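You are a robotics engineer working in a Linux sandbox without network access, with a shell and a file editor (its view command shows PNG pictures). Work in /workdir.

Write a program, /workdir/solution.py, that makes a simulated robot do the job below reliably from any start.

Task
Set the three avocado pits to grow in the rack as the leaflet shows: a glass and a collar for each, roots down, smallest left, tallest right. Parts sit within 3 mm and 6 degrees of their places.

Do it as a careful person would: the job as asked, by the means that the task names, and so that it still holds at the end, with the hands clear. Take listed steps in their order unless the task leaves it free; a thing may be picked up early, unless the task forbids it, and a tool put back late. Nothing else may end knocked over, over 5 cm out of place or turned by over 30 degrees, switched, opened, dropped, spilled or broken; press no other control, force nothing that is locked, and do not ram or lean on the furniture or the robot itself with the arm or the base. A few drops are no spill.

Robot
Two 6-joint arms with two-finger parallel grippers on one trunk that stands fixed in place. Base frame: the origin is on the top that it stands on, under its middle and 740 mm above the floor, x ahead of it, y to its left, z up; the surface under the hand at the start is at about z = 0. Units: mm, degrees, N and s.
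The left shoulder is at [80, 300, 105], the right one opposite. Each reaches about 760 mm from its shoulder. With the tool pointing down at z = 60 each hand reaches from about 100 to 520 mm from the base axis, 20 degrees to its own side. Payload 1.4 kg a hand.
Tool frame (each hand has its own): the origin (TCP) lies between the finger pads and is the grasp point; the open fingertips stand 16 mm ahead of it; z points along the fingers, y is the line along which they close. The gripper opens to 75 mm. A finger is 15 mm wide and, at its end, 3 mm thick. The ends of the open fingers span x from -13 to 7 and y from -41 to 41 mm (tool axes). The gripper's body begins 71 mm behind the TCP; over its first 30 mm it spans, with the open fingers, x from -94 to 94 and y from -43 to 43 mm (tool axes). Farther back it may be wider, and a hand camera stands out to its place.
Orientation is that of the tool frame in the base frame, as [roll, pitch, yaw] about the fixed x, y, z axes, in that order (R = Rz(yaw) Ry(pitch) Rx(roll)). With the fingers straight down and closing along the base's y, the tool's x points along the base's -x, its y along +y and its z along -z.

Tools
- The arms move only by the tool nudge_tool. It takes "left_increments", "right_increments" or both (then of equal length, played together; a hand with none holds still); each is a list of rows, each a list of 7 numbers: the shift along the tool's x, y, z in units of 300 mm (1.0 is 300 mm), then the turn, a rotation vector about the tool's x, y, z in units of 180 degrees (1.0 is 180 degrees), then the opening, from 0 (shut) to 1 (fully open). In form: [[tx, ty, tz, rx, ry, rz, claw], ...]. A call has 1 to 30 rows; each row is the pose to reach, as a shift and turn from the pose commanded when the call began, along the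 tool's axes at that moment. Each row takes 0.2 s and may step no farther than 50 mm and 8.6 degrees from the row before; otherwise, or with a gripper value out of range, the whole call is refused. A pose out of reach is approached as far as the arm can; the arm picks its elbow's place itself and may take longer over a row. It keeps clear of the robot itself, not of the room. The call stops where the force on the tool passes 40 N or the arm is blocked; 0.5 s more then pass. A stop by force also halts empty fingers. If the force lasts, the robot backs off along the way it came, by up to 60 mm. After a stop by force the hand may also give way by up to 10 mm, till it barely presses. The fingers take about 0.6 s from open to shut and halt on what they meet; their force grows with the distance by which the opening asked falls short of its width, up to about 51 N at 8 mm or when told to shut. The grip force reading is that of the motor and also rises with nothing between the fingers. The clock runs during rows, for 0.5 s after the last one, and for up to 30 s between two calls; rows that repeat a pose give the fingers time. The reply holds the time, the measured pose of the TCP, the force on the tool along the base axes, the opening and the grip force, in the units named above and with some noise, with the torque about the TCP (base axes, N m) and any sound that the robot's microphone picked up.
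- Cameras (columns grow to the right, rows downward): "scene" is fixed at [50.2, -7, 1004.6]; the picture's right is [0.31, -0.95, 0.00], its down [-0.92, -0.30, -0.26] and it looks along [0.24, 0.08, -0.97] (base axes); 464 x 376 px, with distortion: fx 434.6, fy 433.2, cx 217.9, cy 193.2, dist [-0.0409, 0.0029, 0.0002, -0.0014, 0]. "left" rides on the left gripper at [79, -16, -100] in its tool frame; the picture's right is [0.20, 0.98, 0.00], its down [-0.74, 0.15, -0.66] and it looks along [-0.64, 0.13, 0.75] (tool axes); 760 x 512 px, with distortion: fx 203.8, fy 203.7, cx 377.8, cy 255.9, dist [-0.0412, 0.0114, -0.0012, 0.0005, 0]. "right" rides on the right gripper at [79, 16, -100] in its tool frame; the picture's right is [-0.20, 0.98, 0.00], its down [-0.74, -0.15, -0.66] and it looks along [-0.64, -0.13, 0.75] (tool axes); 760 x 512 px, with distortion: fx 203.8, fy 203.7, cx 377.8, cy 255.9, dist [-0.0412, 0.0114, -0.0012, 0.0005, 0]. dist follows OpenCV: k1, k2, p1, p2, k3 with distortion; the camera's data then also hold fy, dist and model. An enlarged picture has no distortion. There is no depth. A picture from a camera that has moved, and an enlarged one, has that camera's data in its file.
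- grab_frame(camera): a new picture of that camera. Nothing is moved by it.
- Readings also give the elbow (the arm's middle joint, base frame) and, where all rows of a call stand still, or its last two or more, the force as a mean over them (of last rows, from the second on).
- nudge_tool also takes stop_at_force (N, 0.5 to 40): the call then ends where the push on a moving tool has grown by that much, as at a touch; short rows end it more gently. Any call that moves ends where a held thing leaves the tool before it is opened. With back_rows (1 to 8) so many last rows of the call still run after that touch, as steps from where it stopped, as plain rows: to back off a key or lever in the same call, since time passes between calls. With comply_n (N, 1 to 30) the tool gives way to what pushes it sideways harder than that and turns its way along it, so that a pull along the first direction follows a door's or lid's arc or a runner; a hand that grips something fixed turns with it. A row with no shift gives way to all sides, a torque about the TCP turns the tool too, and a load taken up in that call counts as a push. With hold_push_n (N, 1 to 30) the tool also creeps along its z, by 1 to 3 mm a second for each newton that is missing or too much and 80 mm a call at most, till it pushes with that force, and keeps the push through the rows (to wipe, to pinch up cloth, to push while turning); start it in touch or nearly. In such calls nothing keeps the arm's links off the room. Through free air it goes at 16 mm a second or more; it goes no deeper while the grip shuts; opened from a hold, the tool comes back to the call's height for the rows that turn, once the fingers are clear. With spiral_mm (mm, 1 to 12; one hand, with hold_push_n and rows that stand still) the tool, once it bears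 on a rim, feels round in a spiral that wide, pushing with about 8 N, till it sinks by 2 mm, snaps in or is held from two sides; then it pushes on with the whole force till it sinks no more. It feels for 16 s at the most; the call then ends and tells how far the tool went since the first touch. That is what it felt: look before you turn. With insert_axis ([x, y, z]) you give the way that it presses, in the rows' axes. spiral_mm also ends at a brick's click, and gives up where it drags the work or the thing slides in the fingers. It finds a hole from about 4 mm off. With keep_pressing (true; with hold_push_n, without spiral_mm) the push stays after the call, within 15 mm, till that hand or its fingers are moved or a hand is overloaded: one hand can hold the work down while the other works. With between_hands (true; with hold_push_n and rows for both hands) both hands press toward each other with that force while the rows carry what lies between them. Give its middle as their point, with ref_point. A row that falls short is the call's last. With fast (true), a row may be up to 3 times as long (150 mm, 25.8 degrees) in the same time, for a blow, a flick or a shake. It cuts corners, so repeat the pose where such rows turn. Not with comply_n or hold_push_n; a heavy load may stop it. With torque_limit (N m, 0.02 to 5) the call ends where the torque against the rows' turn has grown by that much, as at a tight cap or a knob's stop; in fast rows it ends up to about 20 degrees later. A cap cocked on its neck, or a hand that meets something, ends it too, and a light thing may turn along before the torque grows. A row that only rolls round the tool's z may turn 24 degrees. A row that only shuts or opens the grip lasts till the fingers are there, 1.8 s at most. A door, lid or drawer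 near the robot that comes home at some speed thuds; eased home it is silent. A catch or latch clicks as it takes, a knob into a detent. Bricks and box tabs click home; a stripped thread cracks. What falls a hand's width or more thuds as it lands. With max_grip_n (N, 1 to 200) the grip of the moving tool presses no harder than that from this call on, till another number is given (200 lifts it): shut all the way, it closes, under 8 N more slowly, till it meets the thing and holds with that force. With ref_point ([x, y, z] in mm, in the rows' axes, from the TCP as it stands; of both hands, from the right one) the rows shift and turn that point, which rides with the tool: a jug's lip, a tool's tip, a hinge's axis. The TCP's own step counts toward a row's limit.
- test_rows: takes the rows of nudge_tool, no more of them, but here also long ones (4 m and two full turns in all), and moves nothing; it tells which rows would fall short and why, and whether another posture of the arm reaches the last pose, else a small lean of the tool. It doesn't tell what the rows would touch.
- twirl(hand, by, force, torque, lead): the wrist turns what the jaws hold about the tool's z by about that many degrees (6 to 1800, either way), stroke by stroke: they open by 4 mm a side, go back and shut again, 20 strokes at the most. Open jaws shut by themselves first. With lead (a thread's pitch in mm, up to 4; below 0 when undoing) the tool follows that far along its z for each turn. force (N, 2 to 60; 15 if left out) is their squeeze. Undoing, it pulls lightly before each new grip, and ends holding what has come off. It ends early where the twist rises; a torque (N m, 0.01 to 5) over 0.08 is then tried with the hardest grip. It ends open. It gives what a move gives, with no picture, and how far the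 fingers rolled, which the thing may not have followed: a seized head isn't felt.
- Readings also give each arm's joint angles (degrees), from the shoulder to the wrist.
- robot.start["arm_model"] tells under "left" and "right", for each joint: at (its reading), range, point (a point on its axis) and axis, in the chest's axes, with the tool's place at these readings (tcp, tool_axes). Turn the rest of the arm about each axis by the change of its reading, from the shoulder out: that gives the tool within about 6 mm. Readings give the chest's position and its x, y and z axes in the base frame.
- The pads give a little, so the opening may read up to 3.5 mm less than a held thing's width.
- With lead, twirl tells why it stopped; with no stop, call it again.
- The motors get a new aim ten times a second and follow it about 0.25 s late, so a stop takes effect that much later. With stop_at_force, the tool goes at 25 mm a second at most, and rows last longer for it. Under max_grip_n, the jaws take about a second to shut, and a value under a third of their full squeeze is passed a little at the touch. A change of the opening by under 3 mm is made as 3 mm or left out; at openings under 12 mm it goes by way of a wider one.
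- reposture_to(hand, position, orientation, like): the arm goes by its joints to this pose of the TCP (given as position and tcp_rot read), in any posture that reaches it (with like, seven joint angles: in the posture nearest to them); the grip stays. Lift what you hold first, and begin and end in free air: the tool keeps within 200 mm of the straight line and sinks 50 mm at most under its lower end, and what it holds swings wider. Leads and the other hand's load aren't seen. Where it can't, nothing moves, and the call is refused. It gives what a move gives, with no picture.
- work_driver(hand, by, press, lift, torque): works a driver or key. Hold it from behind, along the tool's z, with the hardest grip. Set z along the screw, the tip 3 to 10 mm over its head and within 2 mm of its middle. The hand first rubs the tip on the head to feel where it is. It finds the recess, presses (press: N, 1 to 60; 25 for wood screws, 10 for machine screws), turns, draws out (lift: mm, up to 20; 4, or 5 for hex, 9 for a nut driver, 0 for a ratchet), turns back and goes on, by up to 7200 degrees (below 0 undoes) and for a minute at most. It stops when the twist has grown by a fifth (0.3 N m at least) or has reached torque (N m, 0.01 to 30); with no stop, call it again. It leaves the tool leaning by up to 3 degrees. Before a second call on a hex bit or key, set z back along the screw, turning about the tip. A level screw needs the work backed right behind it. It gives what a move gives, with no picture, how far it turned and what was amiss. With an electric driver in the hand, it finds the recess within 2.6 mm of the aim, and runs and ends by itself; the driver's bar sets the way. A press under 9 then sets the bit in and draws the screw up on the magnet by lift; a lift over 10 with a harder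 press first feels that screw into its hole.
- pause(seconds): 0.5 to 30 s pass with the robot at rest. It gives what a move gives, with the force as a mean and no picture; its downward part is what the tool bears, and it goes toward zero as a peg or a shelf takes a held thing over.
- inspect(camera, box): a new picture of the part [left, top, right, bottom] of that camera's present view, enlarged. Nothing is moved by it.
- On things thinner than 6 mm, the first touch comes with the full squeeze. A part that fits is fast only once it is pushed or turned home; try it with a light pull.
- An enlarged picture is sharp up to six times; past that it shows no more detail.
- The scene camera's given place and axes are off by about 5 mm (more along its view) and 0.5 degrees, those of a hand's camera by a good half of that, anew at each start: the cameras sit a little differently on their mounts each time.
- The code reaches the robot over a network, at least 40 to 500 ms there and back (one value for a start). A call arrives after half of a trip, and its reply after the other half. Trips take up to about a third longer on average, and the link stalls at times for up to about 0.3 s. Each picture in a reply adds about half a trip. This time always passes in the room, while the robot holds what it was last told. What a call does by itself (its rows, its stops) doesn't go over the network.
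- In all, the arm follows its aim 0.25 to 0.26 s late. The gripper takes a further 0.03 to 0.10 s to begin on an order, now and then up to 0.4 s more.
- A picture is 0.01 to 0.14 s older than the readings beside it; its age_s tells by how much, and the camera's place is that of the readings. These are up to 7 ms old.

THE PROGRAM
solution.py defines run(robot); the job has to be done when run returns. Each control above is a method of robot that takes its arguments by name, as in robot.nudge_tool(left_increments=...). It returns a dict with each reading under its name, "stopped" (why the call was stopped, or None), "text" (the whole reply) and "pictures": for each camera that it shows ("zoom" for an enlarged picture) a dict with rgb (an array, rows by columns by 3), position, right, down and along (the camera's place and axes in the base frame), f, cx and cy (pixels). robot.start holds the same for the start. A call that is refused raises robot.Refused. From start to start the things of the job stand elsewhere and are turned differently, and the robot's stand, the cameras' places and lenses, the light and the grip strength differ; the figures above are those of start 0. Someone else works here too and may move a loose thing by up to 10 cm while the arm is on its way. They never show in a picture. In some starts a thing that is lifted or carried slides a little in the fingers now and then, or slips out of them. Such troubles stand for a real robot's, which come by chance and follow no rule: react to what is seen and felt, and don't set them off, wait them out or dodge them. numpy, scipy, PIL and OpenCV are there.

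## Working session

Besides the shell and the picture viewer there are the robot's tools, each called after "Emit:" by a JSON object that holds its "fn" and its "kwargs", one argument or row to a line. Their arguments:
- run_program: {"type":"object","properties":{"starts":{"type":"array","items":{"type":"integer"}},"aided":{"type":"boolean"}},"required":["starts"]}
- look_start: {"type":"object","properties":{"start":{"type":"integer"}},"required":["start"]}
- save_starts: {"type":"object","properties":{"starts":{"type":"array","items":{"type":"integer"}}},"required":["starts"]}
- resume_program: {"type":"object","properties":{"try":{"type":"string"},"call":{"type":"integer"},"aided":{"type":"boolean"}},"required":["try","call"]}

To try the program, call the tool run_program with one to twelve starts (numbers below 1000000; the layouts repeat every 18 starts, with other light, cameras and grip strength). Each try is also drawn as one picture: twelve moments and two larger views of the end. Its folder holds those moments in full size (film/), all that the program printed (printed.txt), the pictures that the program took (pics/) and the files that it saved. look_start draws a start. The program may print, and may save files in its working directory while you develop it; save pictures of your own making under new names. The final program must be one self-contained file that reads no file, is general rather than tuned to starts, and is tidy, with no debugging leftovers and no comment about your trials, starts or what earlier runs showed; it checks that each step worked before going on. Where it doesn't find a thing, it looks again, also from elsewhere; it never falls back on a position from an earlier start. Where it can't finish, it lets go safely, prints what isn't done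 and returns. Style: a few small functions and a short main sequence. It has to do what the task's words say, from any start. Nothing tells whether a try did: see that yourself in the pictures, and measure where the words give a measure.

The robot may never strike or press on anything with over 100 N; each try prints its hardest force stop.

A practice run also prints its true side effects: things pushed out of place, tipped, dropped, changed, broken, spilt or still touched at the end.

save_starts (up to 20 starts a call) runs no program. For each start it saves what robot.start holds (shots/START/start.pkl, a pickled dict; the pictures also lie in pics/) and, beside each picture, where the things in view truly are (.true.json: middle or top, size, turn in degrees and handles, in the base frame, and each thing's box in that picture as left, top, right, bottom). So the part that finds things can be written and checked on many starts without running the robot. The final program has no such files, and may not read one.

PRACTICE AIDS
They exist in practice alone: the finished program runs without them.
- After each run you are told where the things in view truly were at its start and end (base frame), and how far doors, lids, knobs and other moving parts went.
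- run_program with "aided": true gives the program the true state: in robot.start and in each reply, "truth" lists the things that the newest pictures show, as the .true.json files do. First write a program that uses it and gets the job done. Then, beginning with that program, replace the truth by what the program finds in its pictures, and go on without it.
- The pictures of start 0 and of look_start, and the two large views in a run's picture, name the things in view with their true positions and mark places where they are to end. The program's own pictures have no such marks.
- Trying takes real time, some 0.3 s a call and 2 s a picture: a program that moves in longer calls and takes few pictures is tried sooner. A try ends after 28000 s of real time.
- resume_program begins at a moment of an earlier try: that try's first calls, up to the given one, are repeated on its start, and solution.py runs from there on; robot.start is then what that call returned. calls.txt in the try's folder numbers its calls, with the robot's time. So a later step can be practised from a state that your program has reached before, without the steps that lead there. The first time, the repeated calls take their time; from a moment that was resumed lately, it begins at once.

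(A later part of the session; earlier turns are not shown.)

```bash
cd /workdir && ls && wc -l src/*.py && cat src/00_head.py src/10_pose.py src/20_shape.py
```

```text
dev
pics
runs
shots
solution.py
src
start0
view
   26 src/00_head.py
   61 src/10_pose.py
  186 src/20_shape.py
  246 src/30_arm.py
  186 src/40_pic.py
  184 src/50_cell.py
  127 src/60_look.py
  193 src/70_find.py
  241 src/80_job.py
 1450 total
"""Set three avocado pits to grow in the sprouting rack.

The outlines of known shapes are fitted to the pictures. One Kalman filter takes
these fits and keeps both the places of the things and the errors of the arms
and cameras. Grips and paths are planned on that estimate, and each part is
looked at before it is taken, while it is held and after it is let go.

Units are mm, degrees and N. A pose is a 4 x 4 matrix; most functions also take
a stack of them.
"""
from collections import namedtuple
from contextlib import suppress
from itertools import accumulate, islice, product

import cv2
import numpy as np
from scipy import ndimage
from scipy.spatial.transform import Rotation

X, Y, Z = 0, 1, 2


class Setback(Exception):
    """A step did not work out; the job may go on after a new look."""


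# ------------------------------------------------------------------------ poses

def shift(position):
    position = np.asarray(position, float)
    pose = np.tile(np.eye(4), position.shape[:-1] + (1, 1))
    pose[..., :3, 3] = position
    return pose


def slide(axis, distance):
    return shift(np.multiply.outer(distance, np.eye(3)[axis]))


def turn(axis, degrees):
    angle = np.radians(degrees)
    pose = np.tile(np.eye(4), np.shape(angle) + (1, 1))
    i, j = (axis + 1) % 3, (axis + 2) % 3
    pose[..., i, i] = pose[..., j, j] = np.cos(angle)
    pose[..., j, i], pose[..., i, j] = np.sin(angle), -np.sin(angle)
    return pose


def inverse(pose):
    result = np.array(pose)
    result[..., :3, :3] = np.swapaxes(pose[..., :3, :3], -1, -2)
    result[..., :3, 3:] = -result[..., :3, :3] @ pose[..., :3, 3:]
    return result


def moved(pose, points):
    """Points (n x 3) given in the pose's frame, in the frame around it."""
    rotation = np.swapaxes(pose[..., :3, :3], -1, -2)
    return np.asarray(points, float) @ rotation + pose[..., None, :3, 3]


def from_twist(twist):
    """The pose for a shift and a rotation vector."""
    pose = shift(twist[..., :3])
    pose[..., :3, :3] = Rotation.from_rotvec(twist[..., 3:], degrees=True).as_matrix()
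    return pose


def twist_between(start, end):
    """Shift and rotation vector from one pose to another, in the first one's axes."""
    step = inverse(start) @ end
    rotation = Rotation.from_matrix(step[..., :3, :3]).as_rotvec(degrees=True)
    return np.concatenate([step[..., :3, 3], rotation], -1)


def length(vectors):
    return np.sqrt(np.einsum("...i,...i", vectors, vectors))


def unit(vectors):
    return vectors / (length(vectors)[..., None] + 1e-9)


def tilt(pose):
    return np.degrees(np.arccos(np.clip(pose[..., Z, Z], -1, 1)))


# ----------------------------------------------------------------------- shapes

# A colour is (red - green, green - blue) over the brightness, how far a pixel of
# it may stray from that, and the least step that its outline shows.
WOOD = (0.115, 0.11, 0.145, 0.02)
CLAY = (0.19, 0.078, 0.165, 0.02)
SEED = (0.15, 0.115, 0.15, 0.015)
ROOT = (0.035, 0.075, 0.07, 0.015)
STEM = (0.06, 0.14, 0.11, 0.02)
PRINT = (0.07, 0.07, 0.1, 0.02)
GLASS = (-0.05, 0.03, 9.0, 0.003)

# Short pieces of edge: where they are, how they run, the normals of the two
# faces that meet there, the colour inside, and whether the edge also shows
# where it is no outline.
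Edges = namedtuple("Edges", "points tangents normals colours creases")
# distance: signed distance function. balls: spheres (x, y, z, r) that fill it.
# rests: the poses in which it can stand or lie on the table.
Shape = namedtuple("Shape", "distance edges balls colour rests")


def joined(parts):
    return Edges(*(np.concatenate(column) for column in zip(*parts)))


def edge_pieces(points, tangents, first, second, colour, crease=False):
    points, tangents, first, second = np.broadcast_arrays(points, tangents, first, second)
    count = len(points)
    return Edges(points, tangents, np.stack([first, second], 1),
                 np.tile(colour, (count, 1)), np.full(count, crease))


def straight_edge(start, end, first, second):
    run = np.subtract(end, start, dtype=float)
    points = np.linspace(start, end, int(length(run) / 5) + 2)[1:-1]
    return edge_pieces(points, unit(run), first, second, WOOD)


def around(radius, height, offset=0.0):
    angles = np.radians(np.arange(0, 360, 7.5) + offset)
    return np.c_[radius * np.cos(angles), radius * np.sin(angles), np.full(48, height)]


def round_edge(corner, first, second, colour, crease=False, centre=(0, 0, 0)):
    """A circle; the corner and the two normals are given as (radial, axial)."""
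    edges = edge_pieces(around(*corner) + centre, around(1, 0, 90), around(*first),
                        around(*second), colour, crease)
    return Edges(*(column[::int(11 / corner[0]) + 1] for column in edges))


def turned_edges(profile, colour, creases=(), pitch=2.5):
    """Edges of a body of revolution, from its (radius, height) line going up."""
    profile = np.array(profile, float)
    runs = np.diff(profile, axis=0)
    normals = unit(runs)[:, ::-1] * (1, -1)
    parts = [round_edge(profile[i], normals[i - 1], normals[i], colour, i in creases)
             for i in range(1, len(runs))]
    for start, run, normal in zip(profile, runs, normals):
        count = int(length(run) / pitch) + 1
        for part in (np.arange(count) + 0.5) / count:
            parts.append(edge_pieces(
                around(*(start + part * run), 3.75), around(*unit(run), 3.75),
                around(*normal), around(*normal, 7.5), colour))
    return joined(parts)


def turned_distance(profile):
    """Signed distance to a body of revolution, tabulated near its section."""
    low, high, fine = np.array([-40, -100]), np.array([40, 110]), 4
    section = np.vstack([profile, np.array(profile)[::-1] * (-1, 1)])
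    mask = np.zeros((fine * (high - low) + 1)[::-1], np.uint8)
    cv2.fillPoly(mask, [np.rint((section - low) * fine).astype(np.int32)], 1)
    table = (ndimage.distance_transform_edt(1 - mask)
             - ndimage.distance_transform_edt(mask)) / fine

    def distance(points):
        place = np.stack([length(points[..., :2]), points[..., Z]], -1)
        near = np.clip(place, low, high)
        cell = np.rint((near - low) * fine).astype(int)
        return table[cell[..., 1], cell[..., 0]] + length(place - near)
    return distance


def box_distance(points, centre, half):
    beyond = np.abs(points - centre) - half
    return length(np.maximum(beyond, 0)) + np.minimum(beyond.max(-1), 0)


def ball_distance(points, centres, radii):
    squares = (length(points)[..., None] ** 2 + length(centres)[..., None, :] ** 2
               - 2 * points @ np.swapaxes(centres, -1, -2))
    return (np.sqrt(np.abs(squares)) - radii).min(-1)


def ball_row(start, end, radius, count):
    return np.c_[np.linspace(start, end, count), np.full(count, radius)]


def ball_ring(radius, height, size):
    return np.c_[around(radius - size, height)[::6], np.full(8, size)]


def lying(height):
    return slide(Z, height) @ turn(Z, np.arange(0, 360, 15)) @ turn(Y, 90)


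HOLE_PITCH, HOLE_RADIUS, RACK_FLOOR, RACK_TOP = 78, 20.6, 20, 82


def rack_distance(points):
    folded = np.concatenate([np.abs(points[..., :2]), points[..., 2:]], -1)
    off_hole = np.minimum(folded[..., X], np.abs(folded[..., X] - HOLE_PITCH))
    top = np.maximum(box_distance(folded, (0, 0, 77), (130, 32, 5)),
                     HOLE_RADIUS - np.hypot(off_hole, folded[..., Y]))
    base = box_distance(folded, (0, 0, 11), (130, 45, 9))
    post = box_distance(folded, (123, 0, 46), (7, 32, 26))
    return np.minimum(top, np.minimum(base, post))


def rack_shape():
    """The origin is under the middle; the labelled front looks along -y."""
    parts = []
    for (width, z, up), side in product(
            [(31.9, 81.8, 1), (31.9, 72.3, -1), (44.8, 19.5, 1), (44.8, 2.5, -1)], (-1, 1)):
        x, y = 129.75 * side, width * side
        parts.append(straight_edge((-x, y, z), (x, y, z), (0, 0, up), (0, side, 0)))
        parts.append(straight_edge((x, -y, z), (x, y, z), (0, 0, up), (side, 0, 0)))
    for end, side in product((-1, 1), repeat=2):
        x, y = 129.75 * end, 31.8 * side
        parts.append(straight_edge((x, y, 20), (x, y, 82), (end, 0, 0), (0, side, 0)))
    for x, (z, up) in product((-HOLE_PITCH, 0, HOLE_PITCH), [(82, 1), (72.3, -1)]):
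        parts.append(round_edge((HOLE_RADIUS, z), (0, up), (-1, 0), WOOD, up > 0, (x, 0, 0)))
    return Shape(rack_distance, joined(parts), None, WOOD, turn(Z, np.arange(0, 180, 6)))


def glass_shape():
    """The origin is in the middle of the foot."""
    profile = [(0, 0), (18.8, 0), (20, 1.2), (20, 90), (0, 90)]
    edges = [turned_edges(profile, GLASS), turned_edges([(0, 5.7), (17.2, 5.7), (17.2, 80)], GLASS)]
    balls = [ball_row((0, 0, 20), (0, 0, 70), 20, 4), ball_ring(20, 4, 4), ball_ring(20, 86, 4)]
    return Shape(turned_distance(profile), joined(edges), np.vstack(balls), GLASS,
                 [np.eye(4), *lying(20)])


def collar_shape():
    """The origin is in the middle of the foot."""
    profile = [(6.5, 0), (15.3, 0), (16.3, 10), (26, 10), (27, 11), (27, 23), (26, 24), (24, 24),
               (6.5, 8), (6.5, 0)]
    balls = [ball_ring(27.5, 17, 8), ball_ring(17, 8, 8)]
    return Shape(turned_distance(profile), turned_edges(profile, CLAY, creases=[7]),
                 np.vstack(balls), CLAY, [np.eye(4), slide(Z, 24) @ turn(Y, 180)])


def pit_shape(root_end, stem_end, leafy=False):
    """The origin is in the middle of the seed, whose stem points along z."""
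    seed = [(2.3, -21.7), (6, -20.8), (12.3, -17.3), (16.8, -11), (18.4, -4), (17.3, 4.3),
            (14, 12), (8.8, 18.5), (2, 22)]
    root = [(0, root_end), (1.3, root_end), seed[0]]
    stem = [seed[-1], (1.7, stem_end), (0, stem_end)]
    crown = [(11, stem_end + 14), (12, stem_end + 28), (0, stem_end + 28)]
    edges = [turned_edges(seed, SEED), turned_edges(root, ROOT, pitch=4)]
    balls = [[(0, 0, -3, 18), (0, 0, 8, 14)], ball_row((0, 0, root_end + 2), (0, 0, -28), 2, 6)]
    if stem_end > 30:
        edges.append(turned_edges(stem[:2] if leafy else stem, STEM))
        balls.append(ball_row((0, 0, 28), (0, 0, stem_end - 2), 2, 5))
    if leafy:
        balls.append([(0, 0, stem_end + 18, 13)])
    profile = root + seed + (stem[:2] + crown if leafy else stem)
    return Shape(turned_distance(profile), joined(edges), np.vstack(balls), SEED, lying(17.7))


def leaflet_shape():
    """A slanted board on a prop; the origin is in the middle of its lower edge."""
    slant = turn(X, -30)

    def distance(points):
        return box_distance(moved(inverse(slant), points), (0, 200, 153), (210, 200, 153))
    middles = zip([-150, -50, 50, 150] * 2, [197, 187, 184, 180, 44, 36, 56, 66])
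    drawings = []
    for (x, z), angle in product(middles, np.radians(np.arange(0, 360, 15))):
        outward = np.array([np.cos(angle), 0, np.sin(angle)])
        point, normal = moved(slant, [outward * (44, 0, 17) + (x, 0, z), outward])
        drawings.append(edge_pieces([point], normal, normal, normal, PRINT))
    return Shape(distance, joined(drawings), None, PRINT, turn(Z, np.arange(-130, -50, 3)))
```

```bash
cd /workdir && cat src/30_arm.py src/40_pic.py
```

```text
# ------------------------------------------------------------------ the estimate

class Estimate:
    """A Kalman filter on small errors, to which arms and things add blocks."""

    def __init__(self):
        self.errors, self.covariance = np.zeros(0), np.zeros((0, 0))

    def add(self, spread):
        block = np.arange(len(spread)) + len(self.errors)
        self.errors = np.pad(self.errors, (0, len(spread)))
        self.covariance = np.pad(self.covariance, (0, len(spread)))
        self.reset(block, spread)
        return block

    def reset(self, block, spread, kept=0.0):
        """Forget these errors, or all but the kept share of them."""
        self.errors[block] *= kept
        self.covariance[block] *= kept
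        self.covariance[:, block] *= kept
        self.loosen(block, np.sqrt(1 - kept ** 2) * np.array(spread))

    def loosen(self, block, spread):
        self.covariance[block, block] += np.square(spread)

    def jacobian(self, pose_function, block):
        """How the pose that the function gives depends on these errors."""
        here, probes = pose_function(), []
        for index in block:
            self.errors[index] += 0.01
            probes.append(pose_function())
            self.errors[index] -= 0.01
        result = np.zeros((6, len(self.errors)))
        result[:, block] = twist_between(here, np.array(probes)).T / 0.01
        return result

    def spread_of(self, jacobian):
        return jacobian @ self.covariance @ jacobian.T

    def surprise(self, jacobian, offset, noise):
        return offset @ np.linalg.solve(self.spread_of(jacobian) + noise, offset)

    def update(self, pose_function, block, measured, noise):
        """Take in a measurement of the pose that the function gives."""
        before = self.errors
        for _ in range(2):
            jacobian = self.jacobian(pose_function, block)
            offset = twist_between(pose_function(), measured) + jacobian @ (self.errors - before)
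            linked = jacobian @ self.covariance
            gain = np.linalg.solve(self.spread_of(jacobian) + noise, linked).T
            self.errors = before + gain @ offset
        self.covariance -= gain @ linked
        self.covariance = (self.covariance + self.covariance.T) / 2


def spread(distance, angle):
    return np.repeat([distance, angle], 3).astype(float)


def level_spread(distance, angle):
    """The spread of a pose that is free only along the table."""
    return np.array([distance, distance, 0, 0, 0, angle], float)


class Thing:
    """Something rigid that stands in the room, or rides on an arm or a thing."""

    def __init__(self, estimate, name, shape=None):
        self.estimate, self.name, self.shape = estimate, name, shape
        self.block = estimate.add(spread(0, 0))
        self.local = self.carrier = None
        self.freedom = spread(0, 0)

    @property
    def known(self):
        return self.local is not None

    def put(self, pose, freedom, carrier=None):
        """Start afresh from this pose; freedom is how far off it may be."""
        self.local = inverse(carrier.pose()) @ pose if carrier else pose
        self.carrier, self.freedom = carrier, freedom
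        self.estimate.reset(self.block, freedom)

    def forget(self):
        self.local = self.carrier = None

    def pose(self):
        origin = shift(self.local[:3, 3])
        error = from_twist(self.estimate.errors[self.block])
        local = origin @ error @ inverse(origin) @ self.local
        return self.carrier.pose() @ local if self.carrier else local

    def blocks(self):
        return np.r_[self.block, self.carrier.blocks()] if self.carrier else self.block

    def distance(self, points):
        return self.shape.distance(moved(inverse(self.pose()), points))


# --------------------------------------------------------------------- the arms

JOINT_LOW = np.array([-100, -88, 2, -88, 2, -118])
JOINT_HIGH = np.array([120, 118, 175, 88, 178, 118])
UPPER_ARM, FOREARM, WRIST = 264, (-60, 0, 245), 74
WRIST_TO_TOOL = np.array([44, 0, 166.3])
FULL_GAP = 75


def link_poses(side, joints):
    """Poses of the six links of an ideal arm on its base; the last is the tool."""
    q = np.moveaxis(joints, -1, 0)
    return list(accumulate([
        turn(Z, -side * q[0]),
        slide(X, 20) @ turn(Y, q[1]),
        slide(Z, UPPER_ARM) @ turn(Y, q[2]),
        shift(FOREARM) @ turn(Y, q[3]),
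        slide(Z, WRIST) @ turn(X, side * (90 - q[4])),
        turn(Z, -side * q[5]) @ shift(WRIST_TO_TOOL)], np.matmul))


def joints_for(side, tool, stretch=0.93):
    """Joint angles of an ideal arm for a tool pose on its base; nan out of reach."""
    x, y, z = np.moveaxis(moved(tool, [-WRIST_TO_TOOL])[..., 0, :], -1, 0)
    swing = np.arctan2(y, x)
    axes = turn(Z, -np.degrees(swing)) @ tool
    pitch = np.arctan2(axes[..., X, Z], axes[..., Z, Z]) % (2 * np.pi)
    yaw = np.arcsin(np.clip(axes[..., Y, Z], -1, 1))
    roll = np.arctan2(axes[..., Y, X], axes[..., Y, Y])
    out, up = np.hypot(x, y) - 20 - WRIST * np.sin(pitch), z - WRIST * np.cos(pitch)
    forearm = length(np.array(FOREARM))
    cosine = (out ** 2 + up ** 2 - UPPER_ARM ** 2 - forearm ** 2) / (2 * UPPER_ARM * forearm)
    bend = np.arccos(np.where(np.abs(cosine) < stretch, cosine, np.nan))
    shoulder = np.arctan2(out, up) - np.arctan2(forearm * np.sin(bend),
                                                UPPER_ARM + forearm * np.cos(bend))
    elbow = bend - np.arctan2(FOREARM[X], FOREARM[Z])
    return np.degrees(np.stack([-side * swing, shoulder, elbow, pitch - shoulder - elbow,
                                np.pi / 2 + side * yaw, -side * roll], -1))


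def gravity_torques(joints):
    """Roughly what the arm's own weight asks of each joint, in N m."""
    q = np.radians(np.moveaxis(joints, -1, 0))
    pitch = q[1] + q[2] + q[3]
    wrist = (1 + 0.5 * np.sin(q[4])) * np.sin(pitch) - 0.2 * np.cos(pitch)
    elbow = wrist + 5 * np.sin(q[1] + q[2] - 0.24)
    return np.stack([0 * wrist, elbow + 8 * np.sin(q[1]), elbow, wrist,
                     -0.5 * np.cos(pitch) * np.cos(q[4]), 0 * wrist], -1)


def joint_margin(joints):
    """Degrees to the nearest joint limit; negative for what can't be reached."""
    margin = np.minimum(joints - JOINT_LOW, JOINT_HIGH - joints).min(-1)
    return np.nan_to_num(margin, nan=-99)


def hand_balls(side, gap):
    """Spheres that fill the fingers, the gripper and its camera, in the tool frame."""
    sections = [(14.5, -6, 1.6, 3), (9, -9, 2.2, 3), (2, -14, 3.2, 3), (-7, -20, 4.5, 3),
                (-18, -30, 6.5, 3), (-32, -50, 8.5, 4), (-52, -96, 11, 5)]
    balls = [ball_row((7.5 - size, sign * (gap / 2 + size), z),
                      (back + size, sign * (gap / 2 + size), z), size, count)
             for (z, back, size, count), sign in product(sections, (-1, 1))]
    balls += [ball_row((x, -34, -68), (x, 34, -68), 12, 4) for x in (-4, -44, -84)]
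    balls += [ball_row((-44, 0, -100), (-44, 0, -168), 31, 3),
              ball_row((0, -3 * side, -117), (54, -12 * side, -109), 6, 5),
              [(-82, 0, -92, 19), (81, -16 * side, -103, 19)]]
    return np.vstack(balls)


LINK_BALLS = [
    ball_row((0, 0, -60), (10, 0, 0), 48, 2),
    ball_row((0, 0, 70), (0, 0, 210), 38, 4),
    np.vstack([[(-15, 0, 5, 58)], ball_row((-60, 0, 60), (-60, 0, 245), 34, 6)]),
    ball_row((-62, 0, 15), (-62, 0, 72), 36, 2),
    np.zeros((0, 4))]


class Arm:
    """One arm: its readings, and the errors found in them."""

    PLAY = spread(0.45, 0.15)

    def __init__(self, estimate, name, start):
        self.estimate, self.name = estimate, name
        self.side = 1 if name == "left" else -1
        self.foot = shift(np.add(start["chest position"], (60, 300 * self.side, 0)))
        self.foot_errors = estimate.add(spread(3, 0.6))
        self.offsets = estimate.add([1, 1, 1, 2, 1.5, 2])
        self.sag = estimate.add([0, 0.08, 0.1, 0.5, 0.5, 0])
        self.gains = estimate.add([0.003] * 6)
        self.play = estimate.add(self.PLAY)
        self.held, self.gap = None, FULL_GAP
        self.joints = np.zeros(6)
        self.read(start)
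        self.camera = Camera(estimate, name, start, self)

    def read(self, reply):
        reading = shift(reply[self.name + "_position"])
        angles = reply[self.name + "_tcp_rot"]
        reading[:3, :3] = Rotation.from_euler("xyz", angles, degrees=True).as_matrix()
        joints = joints_for(self.side, inverse(self.foot) @ reading, stretch=1)
        kept = np.exp(-length(joints - self.joints) / 40)
        self.estimate.reset(self.play, self.PLAY, kept)
        if self.held:
            self.estimate.loosen(self.held.block, np.sqrt(1 - kept) * spread(0.5, 1.5))
        self.reading, self.joints = reading, joints
        self.felt_gap = reply[self.name + "_finger_gap"]
        self.force = np.array(reply[self.name + "_contact_force"])

    def reading_at(self, joints):
        return self.foot @ link_poses(self.side, joints)[-1]

    def joint_errors(self, joints):
        errors = self.estimate.errors
        return (errors[self.offsets] + errors[self.sag] * gravity_torques(joints)
                + errors[self.gains] * joints)

    def true_foot(self):
        return self.foot @ from_twist(self.estimate.errors[self.foot_errors])

    def links(self, joints):
        """Where the links truly are at these joint readings."""
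        foot = self.true_foot()
        poses = [foot @ link for link in link_poses(self.side, joints + self.joint_errors(joints))]
        poses[-1] = poses[-1] @ from_twist(self.estimate.errors[self.play])
        return poses

    def solve(self, tool):
        """The joint readings at which the tool truly has this pose."""
        play = from_twist(self.estimate.errors[self.play])
        ideal = joints_for(self.side, inverse(self.true_foot()) @ tool @ inverse(play))
        return ideal - self.joint_errors(ideal - self.joint_errors(ideal))

    def pose(self):
        return self.links(self.joints)[-1]

    def blocks(self):
        return np.r_[self.foot_errors, self.offsets, self.sag, self.gains, self.play]

    def balls(self, joints, gap):
        """Centres and radii of the spheres that fill the arm in the room."""
        groups = LINK_BALLS + [hand_balls(self.side, gap)]
        centres = [moved(link, group[:, :3]) for link, group in zip(self.links(joints), groups)]
        return np.concatenate(centres, -2), np.vstack(groups)[:, 3]


# --------------------------------------------------------------------- pictures

def given_pose(data):
    pose = shift(data["position"])
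    axes = np.array([data["right"], data["down"], data["along"]]).T
    pose[:3, :3] = Rotation.from_matrix(axes).as_matrix()
    return pose


def grey_balance(rgb):
    """Channel gains that make the commonest bright colour, the table's, grey."""
    pixels = cv2.blur(rgb.astype(np.float32), (5, 5))[::4, ::4].reshape(-1, 3) + 1
    pixels = pixels[(pixels.min(1) >= np.median(pixels.min(1))) & (pixels.max(1) < 250)]
    return 1 / np.median(pixels / pixels.mean(1, keepdims=True), axis=0)


def chroma(rgb):
    return -np.diff(rgb, axis=-1) / (rgb.sum(-1, keepdims=True) + 20)


class Picture:
    """A picture in balanced colours, with the lens of the camera that took it."""

    def __init__(self, data, camera):
        self.camera, self.pose = camera, camera.pose()
        self.rgb = (data["rgb"] * camera.balance).astype(np.float32)
        self.grain = np.median(np.abs(np.diff(self.rgb[::3, ::2], axis=1))) * 0.8 + 0.3
        self.size = np.array(self.rgb.shape[1::-1])
        self.focal = np.array([data["f"], data.get("fy", data["f"])])
        self.centre = np.array([data["cx"], data["cy"]])
        self.distortion = data.get("dist", np.zeros(5))

    def project(self, points):
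        """Pixels of points that are given in the camera's frame."""
        slopes = np.clip(points[..., :2] / np.maximum(points[..., 2:], 1e-3), -4, 4)
        x, y = np.moveaxis(slopes, -1, 0)
        k1, k2, p1, p2, k3 = self.distortion
        r2 = x * x + y * y
        radial = 1 + r2 * (k1 + r2 * (k2 + r2 * k3))
        bent = [x * radial + 2 * p1 * x * y + p2 * (r2 + 2 * x * x),
                y * radial + 2 * p2 * x * y + p1 * (r2 + 2 * y * y)]
        return np.stack(bent, -1) * self.focal + self.centre

    def contains(self, pixels, border=3):
        return ((pixels >= border) & (pixels < self.size - border)).all(-1)

    def sample(self, pixels):
        grid = pixels.astype(np.float32)
        return cv2.remap(self.rgb, grid, None, cv2.INTER_LINEAR, borderMode=cv2.BORDER_REPLICATE)


class Camera(Thing):
    """A camera that sits a little off its given place, in the room or on an arm."""

    def __init__(self, estimate, name, start, arm=None):
        super().__init__(estimate, name)
        data = start["pictures"][name]
        self.put(given_pose(data), spread(2.5, 0.3) if arm else spread(8, 0.5), arm)
        self.balance = grey_balance(data["rgb"])
        self.view = Picture(data, self)


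def ray_hits(distance, starts, directions, lengths):
    """Which of these rays enter the shape that has this distance function."""
    travelled, hit = np.full(len(starts), 1.5), np.zeros(len(starts), bool)
    for _ in range(22):
        free = distance(starts + directions * np.minimum(travelled, lengths)[:, None])
        hit |= free < -0.7
        travelled += np.maximum(free, 0) + 1.5
    return hit


def visible_edges(shape, seen_pose, picture, hidden):
    """The edges of a shape that show at this pose in the camera's frame."""
    edges = shape.edges
    to_eye = inverse(seen_pose)[:3, 3] - edges.points
    facing = np.einsum("nki,ni->nk", edges.normals, to_eye) > 0
    outline = facing[:, 0] != facing[:, 1]
    chosen = np.flatnonzero(outline | (edges.creases & facing[:, 0]))
    seen = moved(seen_pose, edges.points[chosen])
    rays = to_eye[chosen]
    covered, backed = hidden(seen)
    if shape.colour == GLASS:
        backed = np.zeros(len(seen), bool)
    else:
        inner = ray_hits(shape.distance, edges.points[chosen], -unit(rays), 300) | ~outline[chosen]
        covered |= ray_hits(shape.distance, edges.points[chosen], unit(rays), length(rays))
        covered |= inner & ~edges.creases[chosen]
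        backed |= inner
    keep = picture.contains(picture.project(seen)) & ~covered
    return Edges(*(column[chosen[keep]] for column in edges[:4]), backed[keep])


def edge_lines(picture, edges, seen_pose):
    """Pixels of the edges, their outward normals, and their motion with the pose."""
    def pixels_at(points, pose=seen_pose):
        return picture.project(moved(pose, points))
    pixels = pixels_at(edges.points)
    normals = unit(pixels_at(edges.points + 0.1 * edges.tangents) - pixels)[:, ::-1] * (1, -1)
    outward = pixels_at(edges.points + 0.1 * edges.normals.sum(1)) - pixels
    normals *= np.where((outward * normals).sum(1) < 0, -1, 1)[:, None]
    probes = pixels_at(edges.points, seen_pose @ from_twist(0.01 * np.eye(6)))
    return pixels, normals, ((probes - pixels) * normals).sum(-1).T / 0.01


def passes(ratio):
    """A soft test of whether a ratio is over one."""
    return 1 - 1 / (1 + np.maximum(ratio, 0) ** 4)


def edge_evidence(picture, edges, pixels, normals, reach):
    """Offsets along each normal, and how much each looks like that edge."""
    pitch = max(0.5, reach / 60)
    offsets = np.arange(-reach - 3, reach + 3.1, pitch)
    lines = pixels[:, None] + normals[:, None] * offsets[:, None]
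    along = normals[:, None, ::-1] * (1, -1)
    rgb = np.mean([picture.sample(lines + along * k) for k in range(-3, 4)], 0)
    rgb = ndimage.gaussian_filter1d(rgb, 0.6 / pitch, 1, mode="nearest")
    slope = length(np.gradient(rgb, pitch, axis=1))
    span = max(1, round(2.5 / pitch))
    steepest = ndimage.maximum_filter1d(slope, 2 * span + 1, 1)
    sharp = passes(steepest / (picture.grain + 0.012 * rgb.mean(-1)))
    peak = (slope / (steepest + 1e-9)) ** 4
    peak /= ndimage.convolve1d(peak, np.ones(2 * span + 1), 1) + 1e-9
    strangeness = length(chroma(rgb) - edges.colours[:, None, :2])
    strangeness = ndimage.uniform_filter1d(strangeness, span, 1)
    inside, outside = np.roll(strangeness, span, 1), np.roll(strangeness, -span, 1)
    tolerance, least_step = edges.colours[:, 2:3], edges.colours[:, 3:4]
    stepped = np.where(edges.creases[:, None], 0.7, passes((outside - inside) / least_step))
    evidence = peak * sharp * stepped * (inside < tolerance)
    return offsets[span:-span], evidence[:, span:-span]


def match_edges(evidence, offsets, expected, width):
    """For each edge, the offset near the expected one and the trust in it."""
    window = np.exp(-0.5 * ((offsets[:, None] - offsets) / width) ** 2)
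    cells = np.rint(np.interp(expected, offsets, np.arange(len(offsets)))).astype(int)
    rows = np.arange(len(evidence))
    total = (evidence @ window)[rows, cells] * (np.abs(expected) < offsets[-1]) + 1e-9
    moment = (evidence * offsets @ window)[rows, cells]
    return np.clip(moment / total, offsets[0], offsets[-1]), total / (total + 0.3)


def best_step(evidence, offsets, jacobian, stiffness, offset):
    """The change of pose that meets the most edges, sought from many starts."""
    reach = offsets[-1]
    scatter = np.linalg.inv(stiffness + jacobian.T @ jacobian * 25 / len(jacobian) / reach ** 2)
    steps = TRIALS @ np.linalg.cholesky(scatter).T
    for width in np.maximum(np.geomspace(reach / 5, reach / 16, 8), 1.2):
        found, trust = match_edges(evidence, offsets, steps @ jacobian.T, width)
        weighted = jacobian.T * trust[:, None] / width ** 2
        pull = weighted @ found[..., None] - stiffness @ offset[:, None]
        steps = np.linalg.solve(weighted @ jacobian + stiffness, pull)[..., 0]
    strain = np.einsum("ki,ij,kj->k", steps + offset, stiffness, steps + offset)
    return steps[np.argmax(trust.sum(1) - strain / 2)]


# offset: twist from the expected pose. noise: its covariance. share: how much of
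# the outline that should show was found. count: how many pieces that outline has.
Fit = namedtuple("Fit", "offset noise share count")
NO_FIT = Fit(np.zeros(6), np.eye(6), 0.0, 0)
TRIALS = np.random.default_rng(0).normal(size=(48, 6)) * np.linspace(0, 1.5, 48)[:, None]


def fit_outline(picture, shape, seen_pose, prior, hidden):
    """Pull a shape onto the edges in the picture, from coarse to fine."""
    stiffness, offset = np.linalg.inv(prior), np.zeros(6)
    for scale in (3, 1.8, 0.6, 0):
        pose = seen_pose @ from_twist(offset)
        edges = visible_edges(shape, pose, picture, hidden)
        if len(edges.points) < 25:
            return NO_FIT
        pixels, normals, jacobian = edge_lines(picture, edges, pose)
        doubt = np.sqrt(np.einsum("ni,ij,nj->n", jacobian, prior, jacobian))
        reach = 4 + scale * min(np.percentile(doubt, 80), 50)
        offsets, evidence = edge_evidence(picture, edges, pixels, normals, reach)
        step = best_step(evidence, offsets, jacobian, stiffness, offset)
        offset = twist_between(seen_pose, pose @ from_twist(step))
    per_mm = length(jacobian[:, :3])
    trust = match_edges(evidence, offsets, jacobian @ step, max(1.2, 0.4 * np.median(per_mm)))[1]
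    # Neighbouring pieces err together, so that more of them tell little more.
    variances = (0.3 ** 2 + (0.2 * per_mm) ** 2) * (4 + len(trust) / 25)
    information = jacobian.T * (trust / variances) @ jacobian + 1e-4 * np.eye(6)
    return Fit(offset, np.linalg.inv(information), np.mean(trust > 0.45), len(trust))
```

```bash
cd /workdir && cat src/50_cell.py src/60_look.py
```

```text
# --------------------------------------------------------------------- the cell

# grips: tool poses in the part's frame, the best first. width, force: the gap and
# the squeeze when it is held. seat: the height of its place in the rack. depth: how
# far it goes in from where it enters. drop: how far over its place it is let go.
Kind = namedtuple("Kind", "name shape grips width force seat depth drop")


def grips_at(height, leans, contact=(0, 0, 0)):
    """Tool poses that bring a point between the pads to this height on a part's axis."""
    return list(slide(Z, height) @ turn(Y, 180 - np.array(leans)) @ inverse(shift(contact)))


def pit_kind(name, root_end, stem_end, leafy=False):
    grips = [grip for height in (-1.5, 1.5)
             for grip in (grips_at(height, [75, 82, 67, 90, 60], (1.5, 0, 8))
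                          + grips_at(height, [-55, -50, -45], (-4, 0, 8)))]
    shape = pit_shape(root_end, stem_end, leafy)
    return Kind(name, shape, grips, 36, 15, 132.7, -8 - root_end, 2.5)


def kinds_in_order():
    """The kind of part for each step of the leaflet."""
    grips = grips_at(85, [30, 40, 20, 10, 0]) + grips_at(81, [50, 60, 70, 78], (0, 0, 4))
    glass = Kind("glass", glass_shape(), grips, 40, 30, RACK_FLOOR, RACK_TOP - RACK_FLOOR, 0)
    grips = grips_at(18, [16, 24, 8, 0, 32, 40], (-2, 0, 4))
    collar = Kind("collar", collar_shape(), grips, 54, 30, 101, 9, 0)
    return [glass] * 3 + [collar] * 3 + [
        pit_kind("split pit", -47.5, 22.3), pit_kind("budding pit", -63.5, 44.3),
        pit_kind("leafy pit", -82.5, 68, leafy=True)]


class Part(Thing):
    def __init__(self, estimate, kind):
        super().__init__(estimate, kind.name, kind.shape)
        self.kind = kind


class Cell:
    """The robot, and all that is known about the things around it."""

    def __init__(self, robot):
        self.robot, self.estimate = robot, Estimate()
        self.random = np.random.default_rng(0)
        self.arms = [Arm(self.estimate, name, robot.start) for name in ("left", "right")]
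        self.scene = Camera(self.estimate, "scene", robot.start)
        self.rack = Thing(self.estimate, "rack", rack_shape())
        self.leaflet = Thing(self.estimate, "leaflet", leaflet_shape())
        self.parts = [Part(self.estimate, kind) for kind in kinds_in_order()]
        self.front_known, self.placed = False, []

    def other(self, arm):
        return self.arms[arm is self.arms[0]]

    def things(self, but=None):
        return [thing for thing in [self.rack, self.leaflet] + self.parts
                if thing.known and thing is not but]


# ----------------------------------------------------------------- keeping clear

CLUTTER_HEIGHT, BARE_AROUND, TRAVEL_ROOM = 50, 90, 25


def trunk_distance(points):
    return length(points[..., :2]) - np.where(points[..., Z] < 130, 55, 30)


def room_around(cell, points, but=None):
    """Distance from each point to the table, the trunk or a thing.

    Away from the known things, the table is taken to be covered with low clutter,
    and a part that hasn't been found may stand anywhere.
    """
    covered = 0 if all(part.known for part in cell.parts) else 90
    room, aside = np.minimum(points[..., Z] - covered, trunk_distance(points)), np.inf
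    for thing in cell.things():
        distance = thing.distance(points)
        if thing is not but:
            room = np.minimum(room, distance)
        if thing is not cell.leaflet:
            aside = np.minimum(aside, distance)
    return np.minimum(room, np.maximum(points[..., Z] - CLUTTER_HEIGHT, BARE_AROUND - aside))


def clearances(cell, arm, joints, gap, but=None, alone=False):
    """Room around each sphere of the arm and its load, at these joint readings."""
    centres, radii = arm.balls(joints, gap)
    upper, hand = len(np.vstack(LINK_BALLS[:2])), len(np.vstack(LINK_BALLS))
    if arm.held and not alone:
        pose = arm.links(joints)[-1] @ inverse(arm.pose()) @ arm.held.pose()
        centres = np.concatenate([centres, moved(pose, arm.held.shape.balls[:, :3])], -2)
        radii = np.r_[radii, arm.held.shape.balls[:, 3]]
    room = room_around(cell, centres, but or arm.held)
    own = ball_distance(centres[..., hand:, :], centres[..., :upper, :], radii[:upper])
    room[..., hand:] = np.minimum(room[..., hand:], own)
    if not alone:
        other = cell.other(arm)
        room = np.minimum(room, ball_distance(centres, *other.balls(other.joints, FULL_GAP)) - 15)
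    return (room - radii)[..., len(LINK_BALLS[0]):]


def subdivided(corners, count):
    return np.vstack([corners[0]] + [np.linspace(start, end, count + 1)[1:]
                                     for start, end in zip(corners, corners[1:])])


def is_clear(cell, arm, corners):
    """Whether a path keeps its distance, or gains it where its ends have less."""
    joints = subdivided(corners, 12)
    if joint_margin(joints).min() < min(2, joint_margin(joints[0])):
        return False
    room = clearances(cell, arm, joints, arm.felt_gap)
    way = np.r_[0, np.cumsum(length(np.diff(joints, axis=0)))][:, None]
    wanted = np.minimum(room[0] + way / 2, room[-1] + (way[-1] - way) / 2) - 3
    return np.all(room >= np.minimum(wanted, TRAVEL_ROOM))


def route(cell, arm, goal):
    """Corners of a free path to these joint readings: straight, or bent at random."""
    straight = arm.joints + np.outer([0, 0.15, 0.85, 1], goal - arm.joints)
    for size in np.linspace(0, 45, 400):
        bends = size * (cell.random.normal(size=6) + 0.4 * cell.random.normal(size=(2, 6)))
        corners = straight + np.pad(bends * (0.5, 1, 1, 1, 0.7, 0.5), ((1, 1), (0, 0)))
        if is_clear(cell, arm, corners):
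            return corners
    raise Setback(f"no free path for the {arm.name} arm")


# ----------------------------------------------------------------------- moving

def send(cell, arm, readings, **options):
    """Move through these tool readings in one call; tells why it stopped early."""
    twists = twist_between(arm.reading, np.array(readings)) / spread(300, 180)
    rows = np.c_[twists, np.full(len(twists), arm.gap / FULL_GAP)].tolist()
    try:
        reply = cell.robot.nudge_tool(**{arm.name + "_increments": rows}, **options)
    except cell.robot.Refused as refusal:
        raise Setback(f"a move was refused: {refusal}") from refusal
    arm.read(reply)
    return reply["stopped"]


def follow(cell, arm, corners, pace):
    """Move along a path in joint space at about this many mm a row."""
    joints = subdivided(corners, 200)
    readings = arm.reading_at(joints)
    steps = twist_between(readings[:-1], readings[1:])
    rows = np.r_[0, np.cumsum(np.maximum(length(steps[:, :3]) / pace, length(steps[:, 3:]) / 6))]
    marks = np.linspace(0, rows[-1], int(rows[-1]) + 2)[1:]
    chosen = np.r_[np.searchsorted(rows, marks), -1]
    for part in np.array_split(chosen, len(chosen) // 30 + 1):
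        stopped = send(cell, arm, readings[part])
        if stopped or length(twist_between(arm.reading, readings[part[-1]])) > 25:
            raise Setback(f"the {arm.name} arm fell short: {stopped}")


def glide(cell, arm, tool, pace=15):
    """Move the tool straight to this pose."""
    start = arm.pose()
    line = start @ from_twist(np.outer(np.linspace(0, 1, 6), twist_between(start, tool)))
    joints = arm.solve(line[1:])
    if joint_margin(joints).min() < -1:
        raise Setback(f"a pose is out of the {arm.name} arm's reach")
    follow(cell, arm, np.vstack([arm.joints, joints]), pace)


def settle(cell, arm, tool, tolerance, point=(0, 0, 0)):
    """Glide until a point that rides on the tool is this near to where it belongs."""
    for _ in range(8):
        if length(moved(arm.pose(), [point]) - moved(tool, [point]))[0] < tolerance:
            return
        glide(cell, arm, tool)


def travel(cell, arm, joints):
    follow(cell, arm, route(cell, arm, joints), 30)


def set_fingers(cell, arm, gap, **options):
    arm.gap = gap
    send(cell, arm, [arm.reading] * 5, **options)


# ---------------------------------------------------------------------- looking

def meets(thing, points, rays):
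    pose = thing.pose()
    return ray_hits(thing.shape.distance, moved(inverse(pose), points),
                    unit(rays) @ pose[:3, :3], length(rays))


def hidden_from(cell, eye, points, but=None, arms=None):
    """Which points an arm or a thing keeps an eye from seeing."""
    rays = eye - points
    hidden = ray_hits(trunk_distance, points, unit(rays), 0.8 * length(rays))
    for thing in cell.things(but):
        if thing.shape.colour != GLASS or (but and but.shape.colour == GLASS):
            hidden |= meets(thing, points, rays)
    for arm, joints in arms or [(arm, arm.joints) for arm in cell.arms]:
        centres, radii = arm.balls(joints, arm.felt_gap)
        apart = length(centres - eye)
        along = np.clip(unit(-rays) @ (centres - eye).T, 0, length(rays)[:, None])
        misses = length(eye - along[..., None] * unit(rays)[:, None] - centres)
        hidden |= ((misses < radii + 3) & (apart > radii + 25)).any(1)
    return hidden


def hidden_in(cell, camera, but=None):
    """Tests points in a camera's frame: are they hidden, and is a brown thing behind them?"""
    pose = camera.pose()

    def test(seen):
        points, backed = moved(pose, seen), np.zeros(len(seen), bool)
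        for thing in cell.things(but):
            if thing.shape.colour in (WOOD, CLAY, SEED):
                backed |= meets(thing, points, 400 * unit(points - pose[:3, 3]))
        return hidden_from(cell, pose[:3, 3], points, but), backed
    return test


def outline_points(thing):
    return moved(thing.pose(), thing.shape.edges.points[::7])


def close_picture(cell, camera, points, margin):
    """An enlarged picture of these points with so many mm around them, if they show."""
    view, seen = camera.view, moved(inverse(camera.pose()), points)
    seen = seen[view.contains(view.project(seen))]
    if not len(seen):
        return None
    pixels = view.project(seen)
    half = np.ptp(pixels, axis=0) / 2 + margin * view.focal / np.median(seen[:, Z])
    half = view.size * np.clip(np.max(half / view.size), 1 / 12, 1 / 2)
    middle = np.clip((pixels.min(0) + pixels.max(0)) / 2, half, view.size - half)
    box = np.rint(np.r_[middle - half, middle + half]).astype(int).tolist()
    return Picture(cell.robot.inspect(camera=camera.name, box=box)["pictures"]["zoom"], camera)


def observe(cell, picture, thing):
    """Correct the estimate by how a thing shows; tells how much of its outline was found.

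    The answer is None where too little of the thing is in sight.
    """
    camera, estimate = picture.camera, cell.estimate
    block = np.union1d(camera.blocks(), thing.blocks())

    def seen_pose():
        return inverse(camera.pose()) @ thing.pose()

    hidden = hidden_in(cell, camera, thing)
    jacobian = estimate.jacobian(seen_pose, block)
    expected = 2 * estimate.spread_of(jacobian) + np.diag(spread(1, 0.5) ** 2)
    slack = jacobian[:, thing.block] * thing.freedom
    fit = fit_outline(picture, thing.shape, seen_pose(), expected, hidden)
    for size in (1, 6):
        if fit.count and fit.share < 0.8:
            prior = expected + size * slack @ slack.T
            looser = fit_outline(picture, thing.shape, seen_pose(), prior, hidden)
            fit = looser if looser.share > fit.share + 0.08 else fit
    if fit.share >= FOUND:
        measured = seen_pose() @ from_twist(fit.offset)
        noise = fit.noise + np.diag(spread(0.1, 0.1) ** 2)
        if estimate.surprise(jacobian, fit.offset, noise) > 25:
            estimate.loosen(thing.block, thing.freedom / 2)
            if camera.carrier:
                estimate.loosen(camera.carrier.play, 2 * Arm.PLAY)
        noise *= max(1, estimate.surprise(jacobian, fit.offset, noise) / 12)
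        estimate.update(seen_pose, block, measured, noise)
    return fit.share if fit.count else None


FOUND = 0.62


def look(cell, camera, things, margin=15):
    """Observe these things in one enlarged picture; tells for each whether it was seen."""
    picture = close_picture(cell, camera, np.vstack([outline_points(t) for t in things]), margin)
    shares = [picture and observe(cell, picture, thing) for thing in things]
    return [None if share is None else share >= FOUND for share in shares]


def go_and_face(cell, arm, points, eye, keep_off=()):
    """Bring an arm's camera near this eye point, with a free sight of these points.

    keep_off lists postures that the other arm is going to take.
    """
    other = cell.other(arm)
    low, high = (-70, -70, 25, -75, 30, -100), (90, 60, 160, 80, 150, 100)
    postures = np.vstack([arm.joints, cell.random.uniform(low, high, (30000, 6))])
    cameras = arm.links(postures)[-1] @ arm.camera.local
    aimed = unit(moved(inverse(cameras), [points.mean(0)])[:, 0]) @ (0, -0.4, 0.92) > 0.95
    postures, eyes = postures[aimed], cameras[aimed, :3, 3]
    room = clearances(cell, arm, postures, arm.felt_gap).min(-1)
    centres, radii = arm.balls(postures, arm.felt_gap)
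    for joints in keep_off:
        apart = ball_distance(centres, *other.balls(joints, FULL_GAP)) - radii
        room = np.minimum(room, apart.min(-1) - 30)
    way = length(postures - arm.joints)
    costs = np.where(room > 35, length(eyes - eye) + 0.4 * way + 40 * (way > 0), np.inf)
    nearest = np.argsort(costs)[:40]
    for index in nearest:
        arms = [(arm, postures[index]), (other, [other.joints, *keep_off][-1])]
        costs[index] += 600 * hidden_from(cell, eyes[index], points, arms=arms).mean()
    best = nearest[np.argmin(costs[nearest])]
    if costs[best] == np.inf:
        raise Setback(f"the {arm.name} arm has no place to look from")
    if way[best]:
        travel(cell, arm, postures[best])
```

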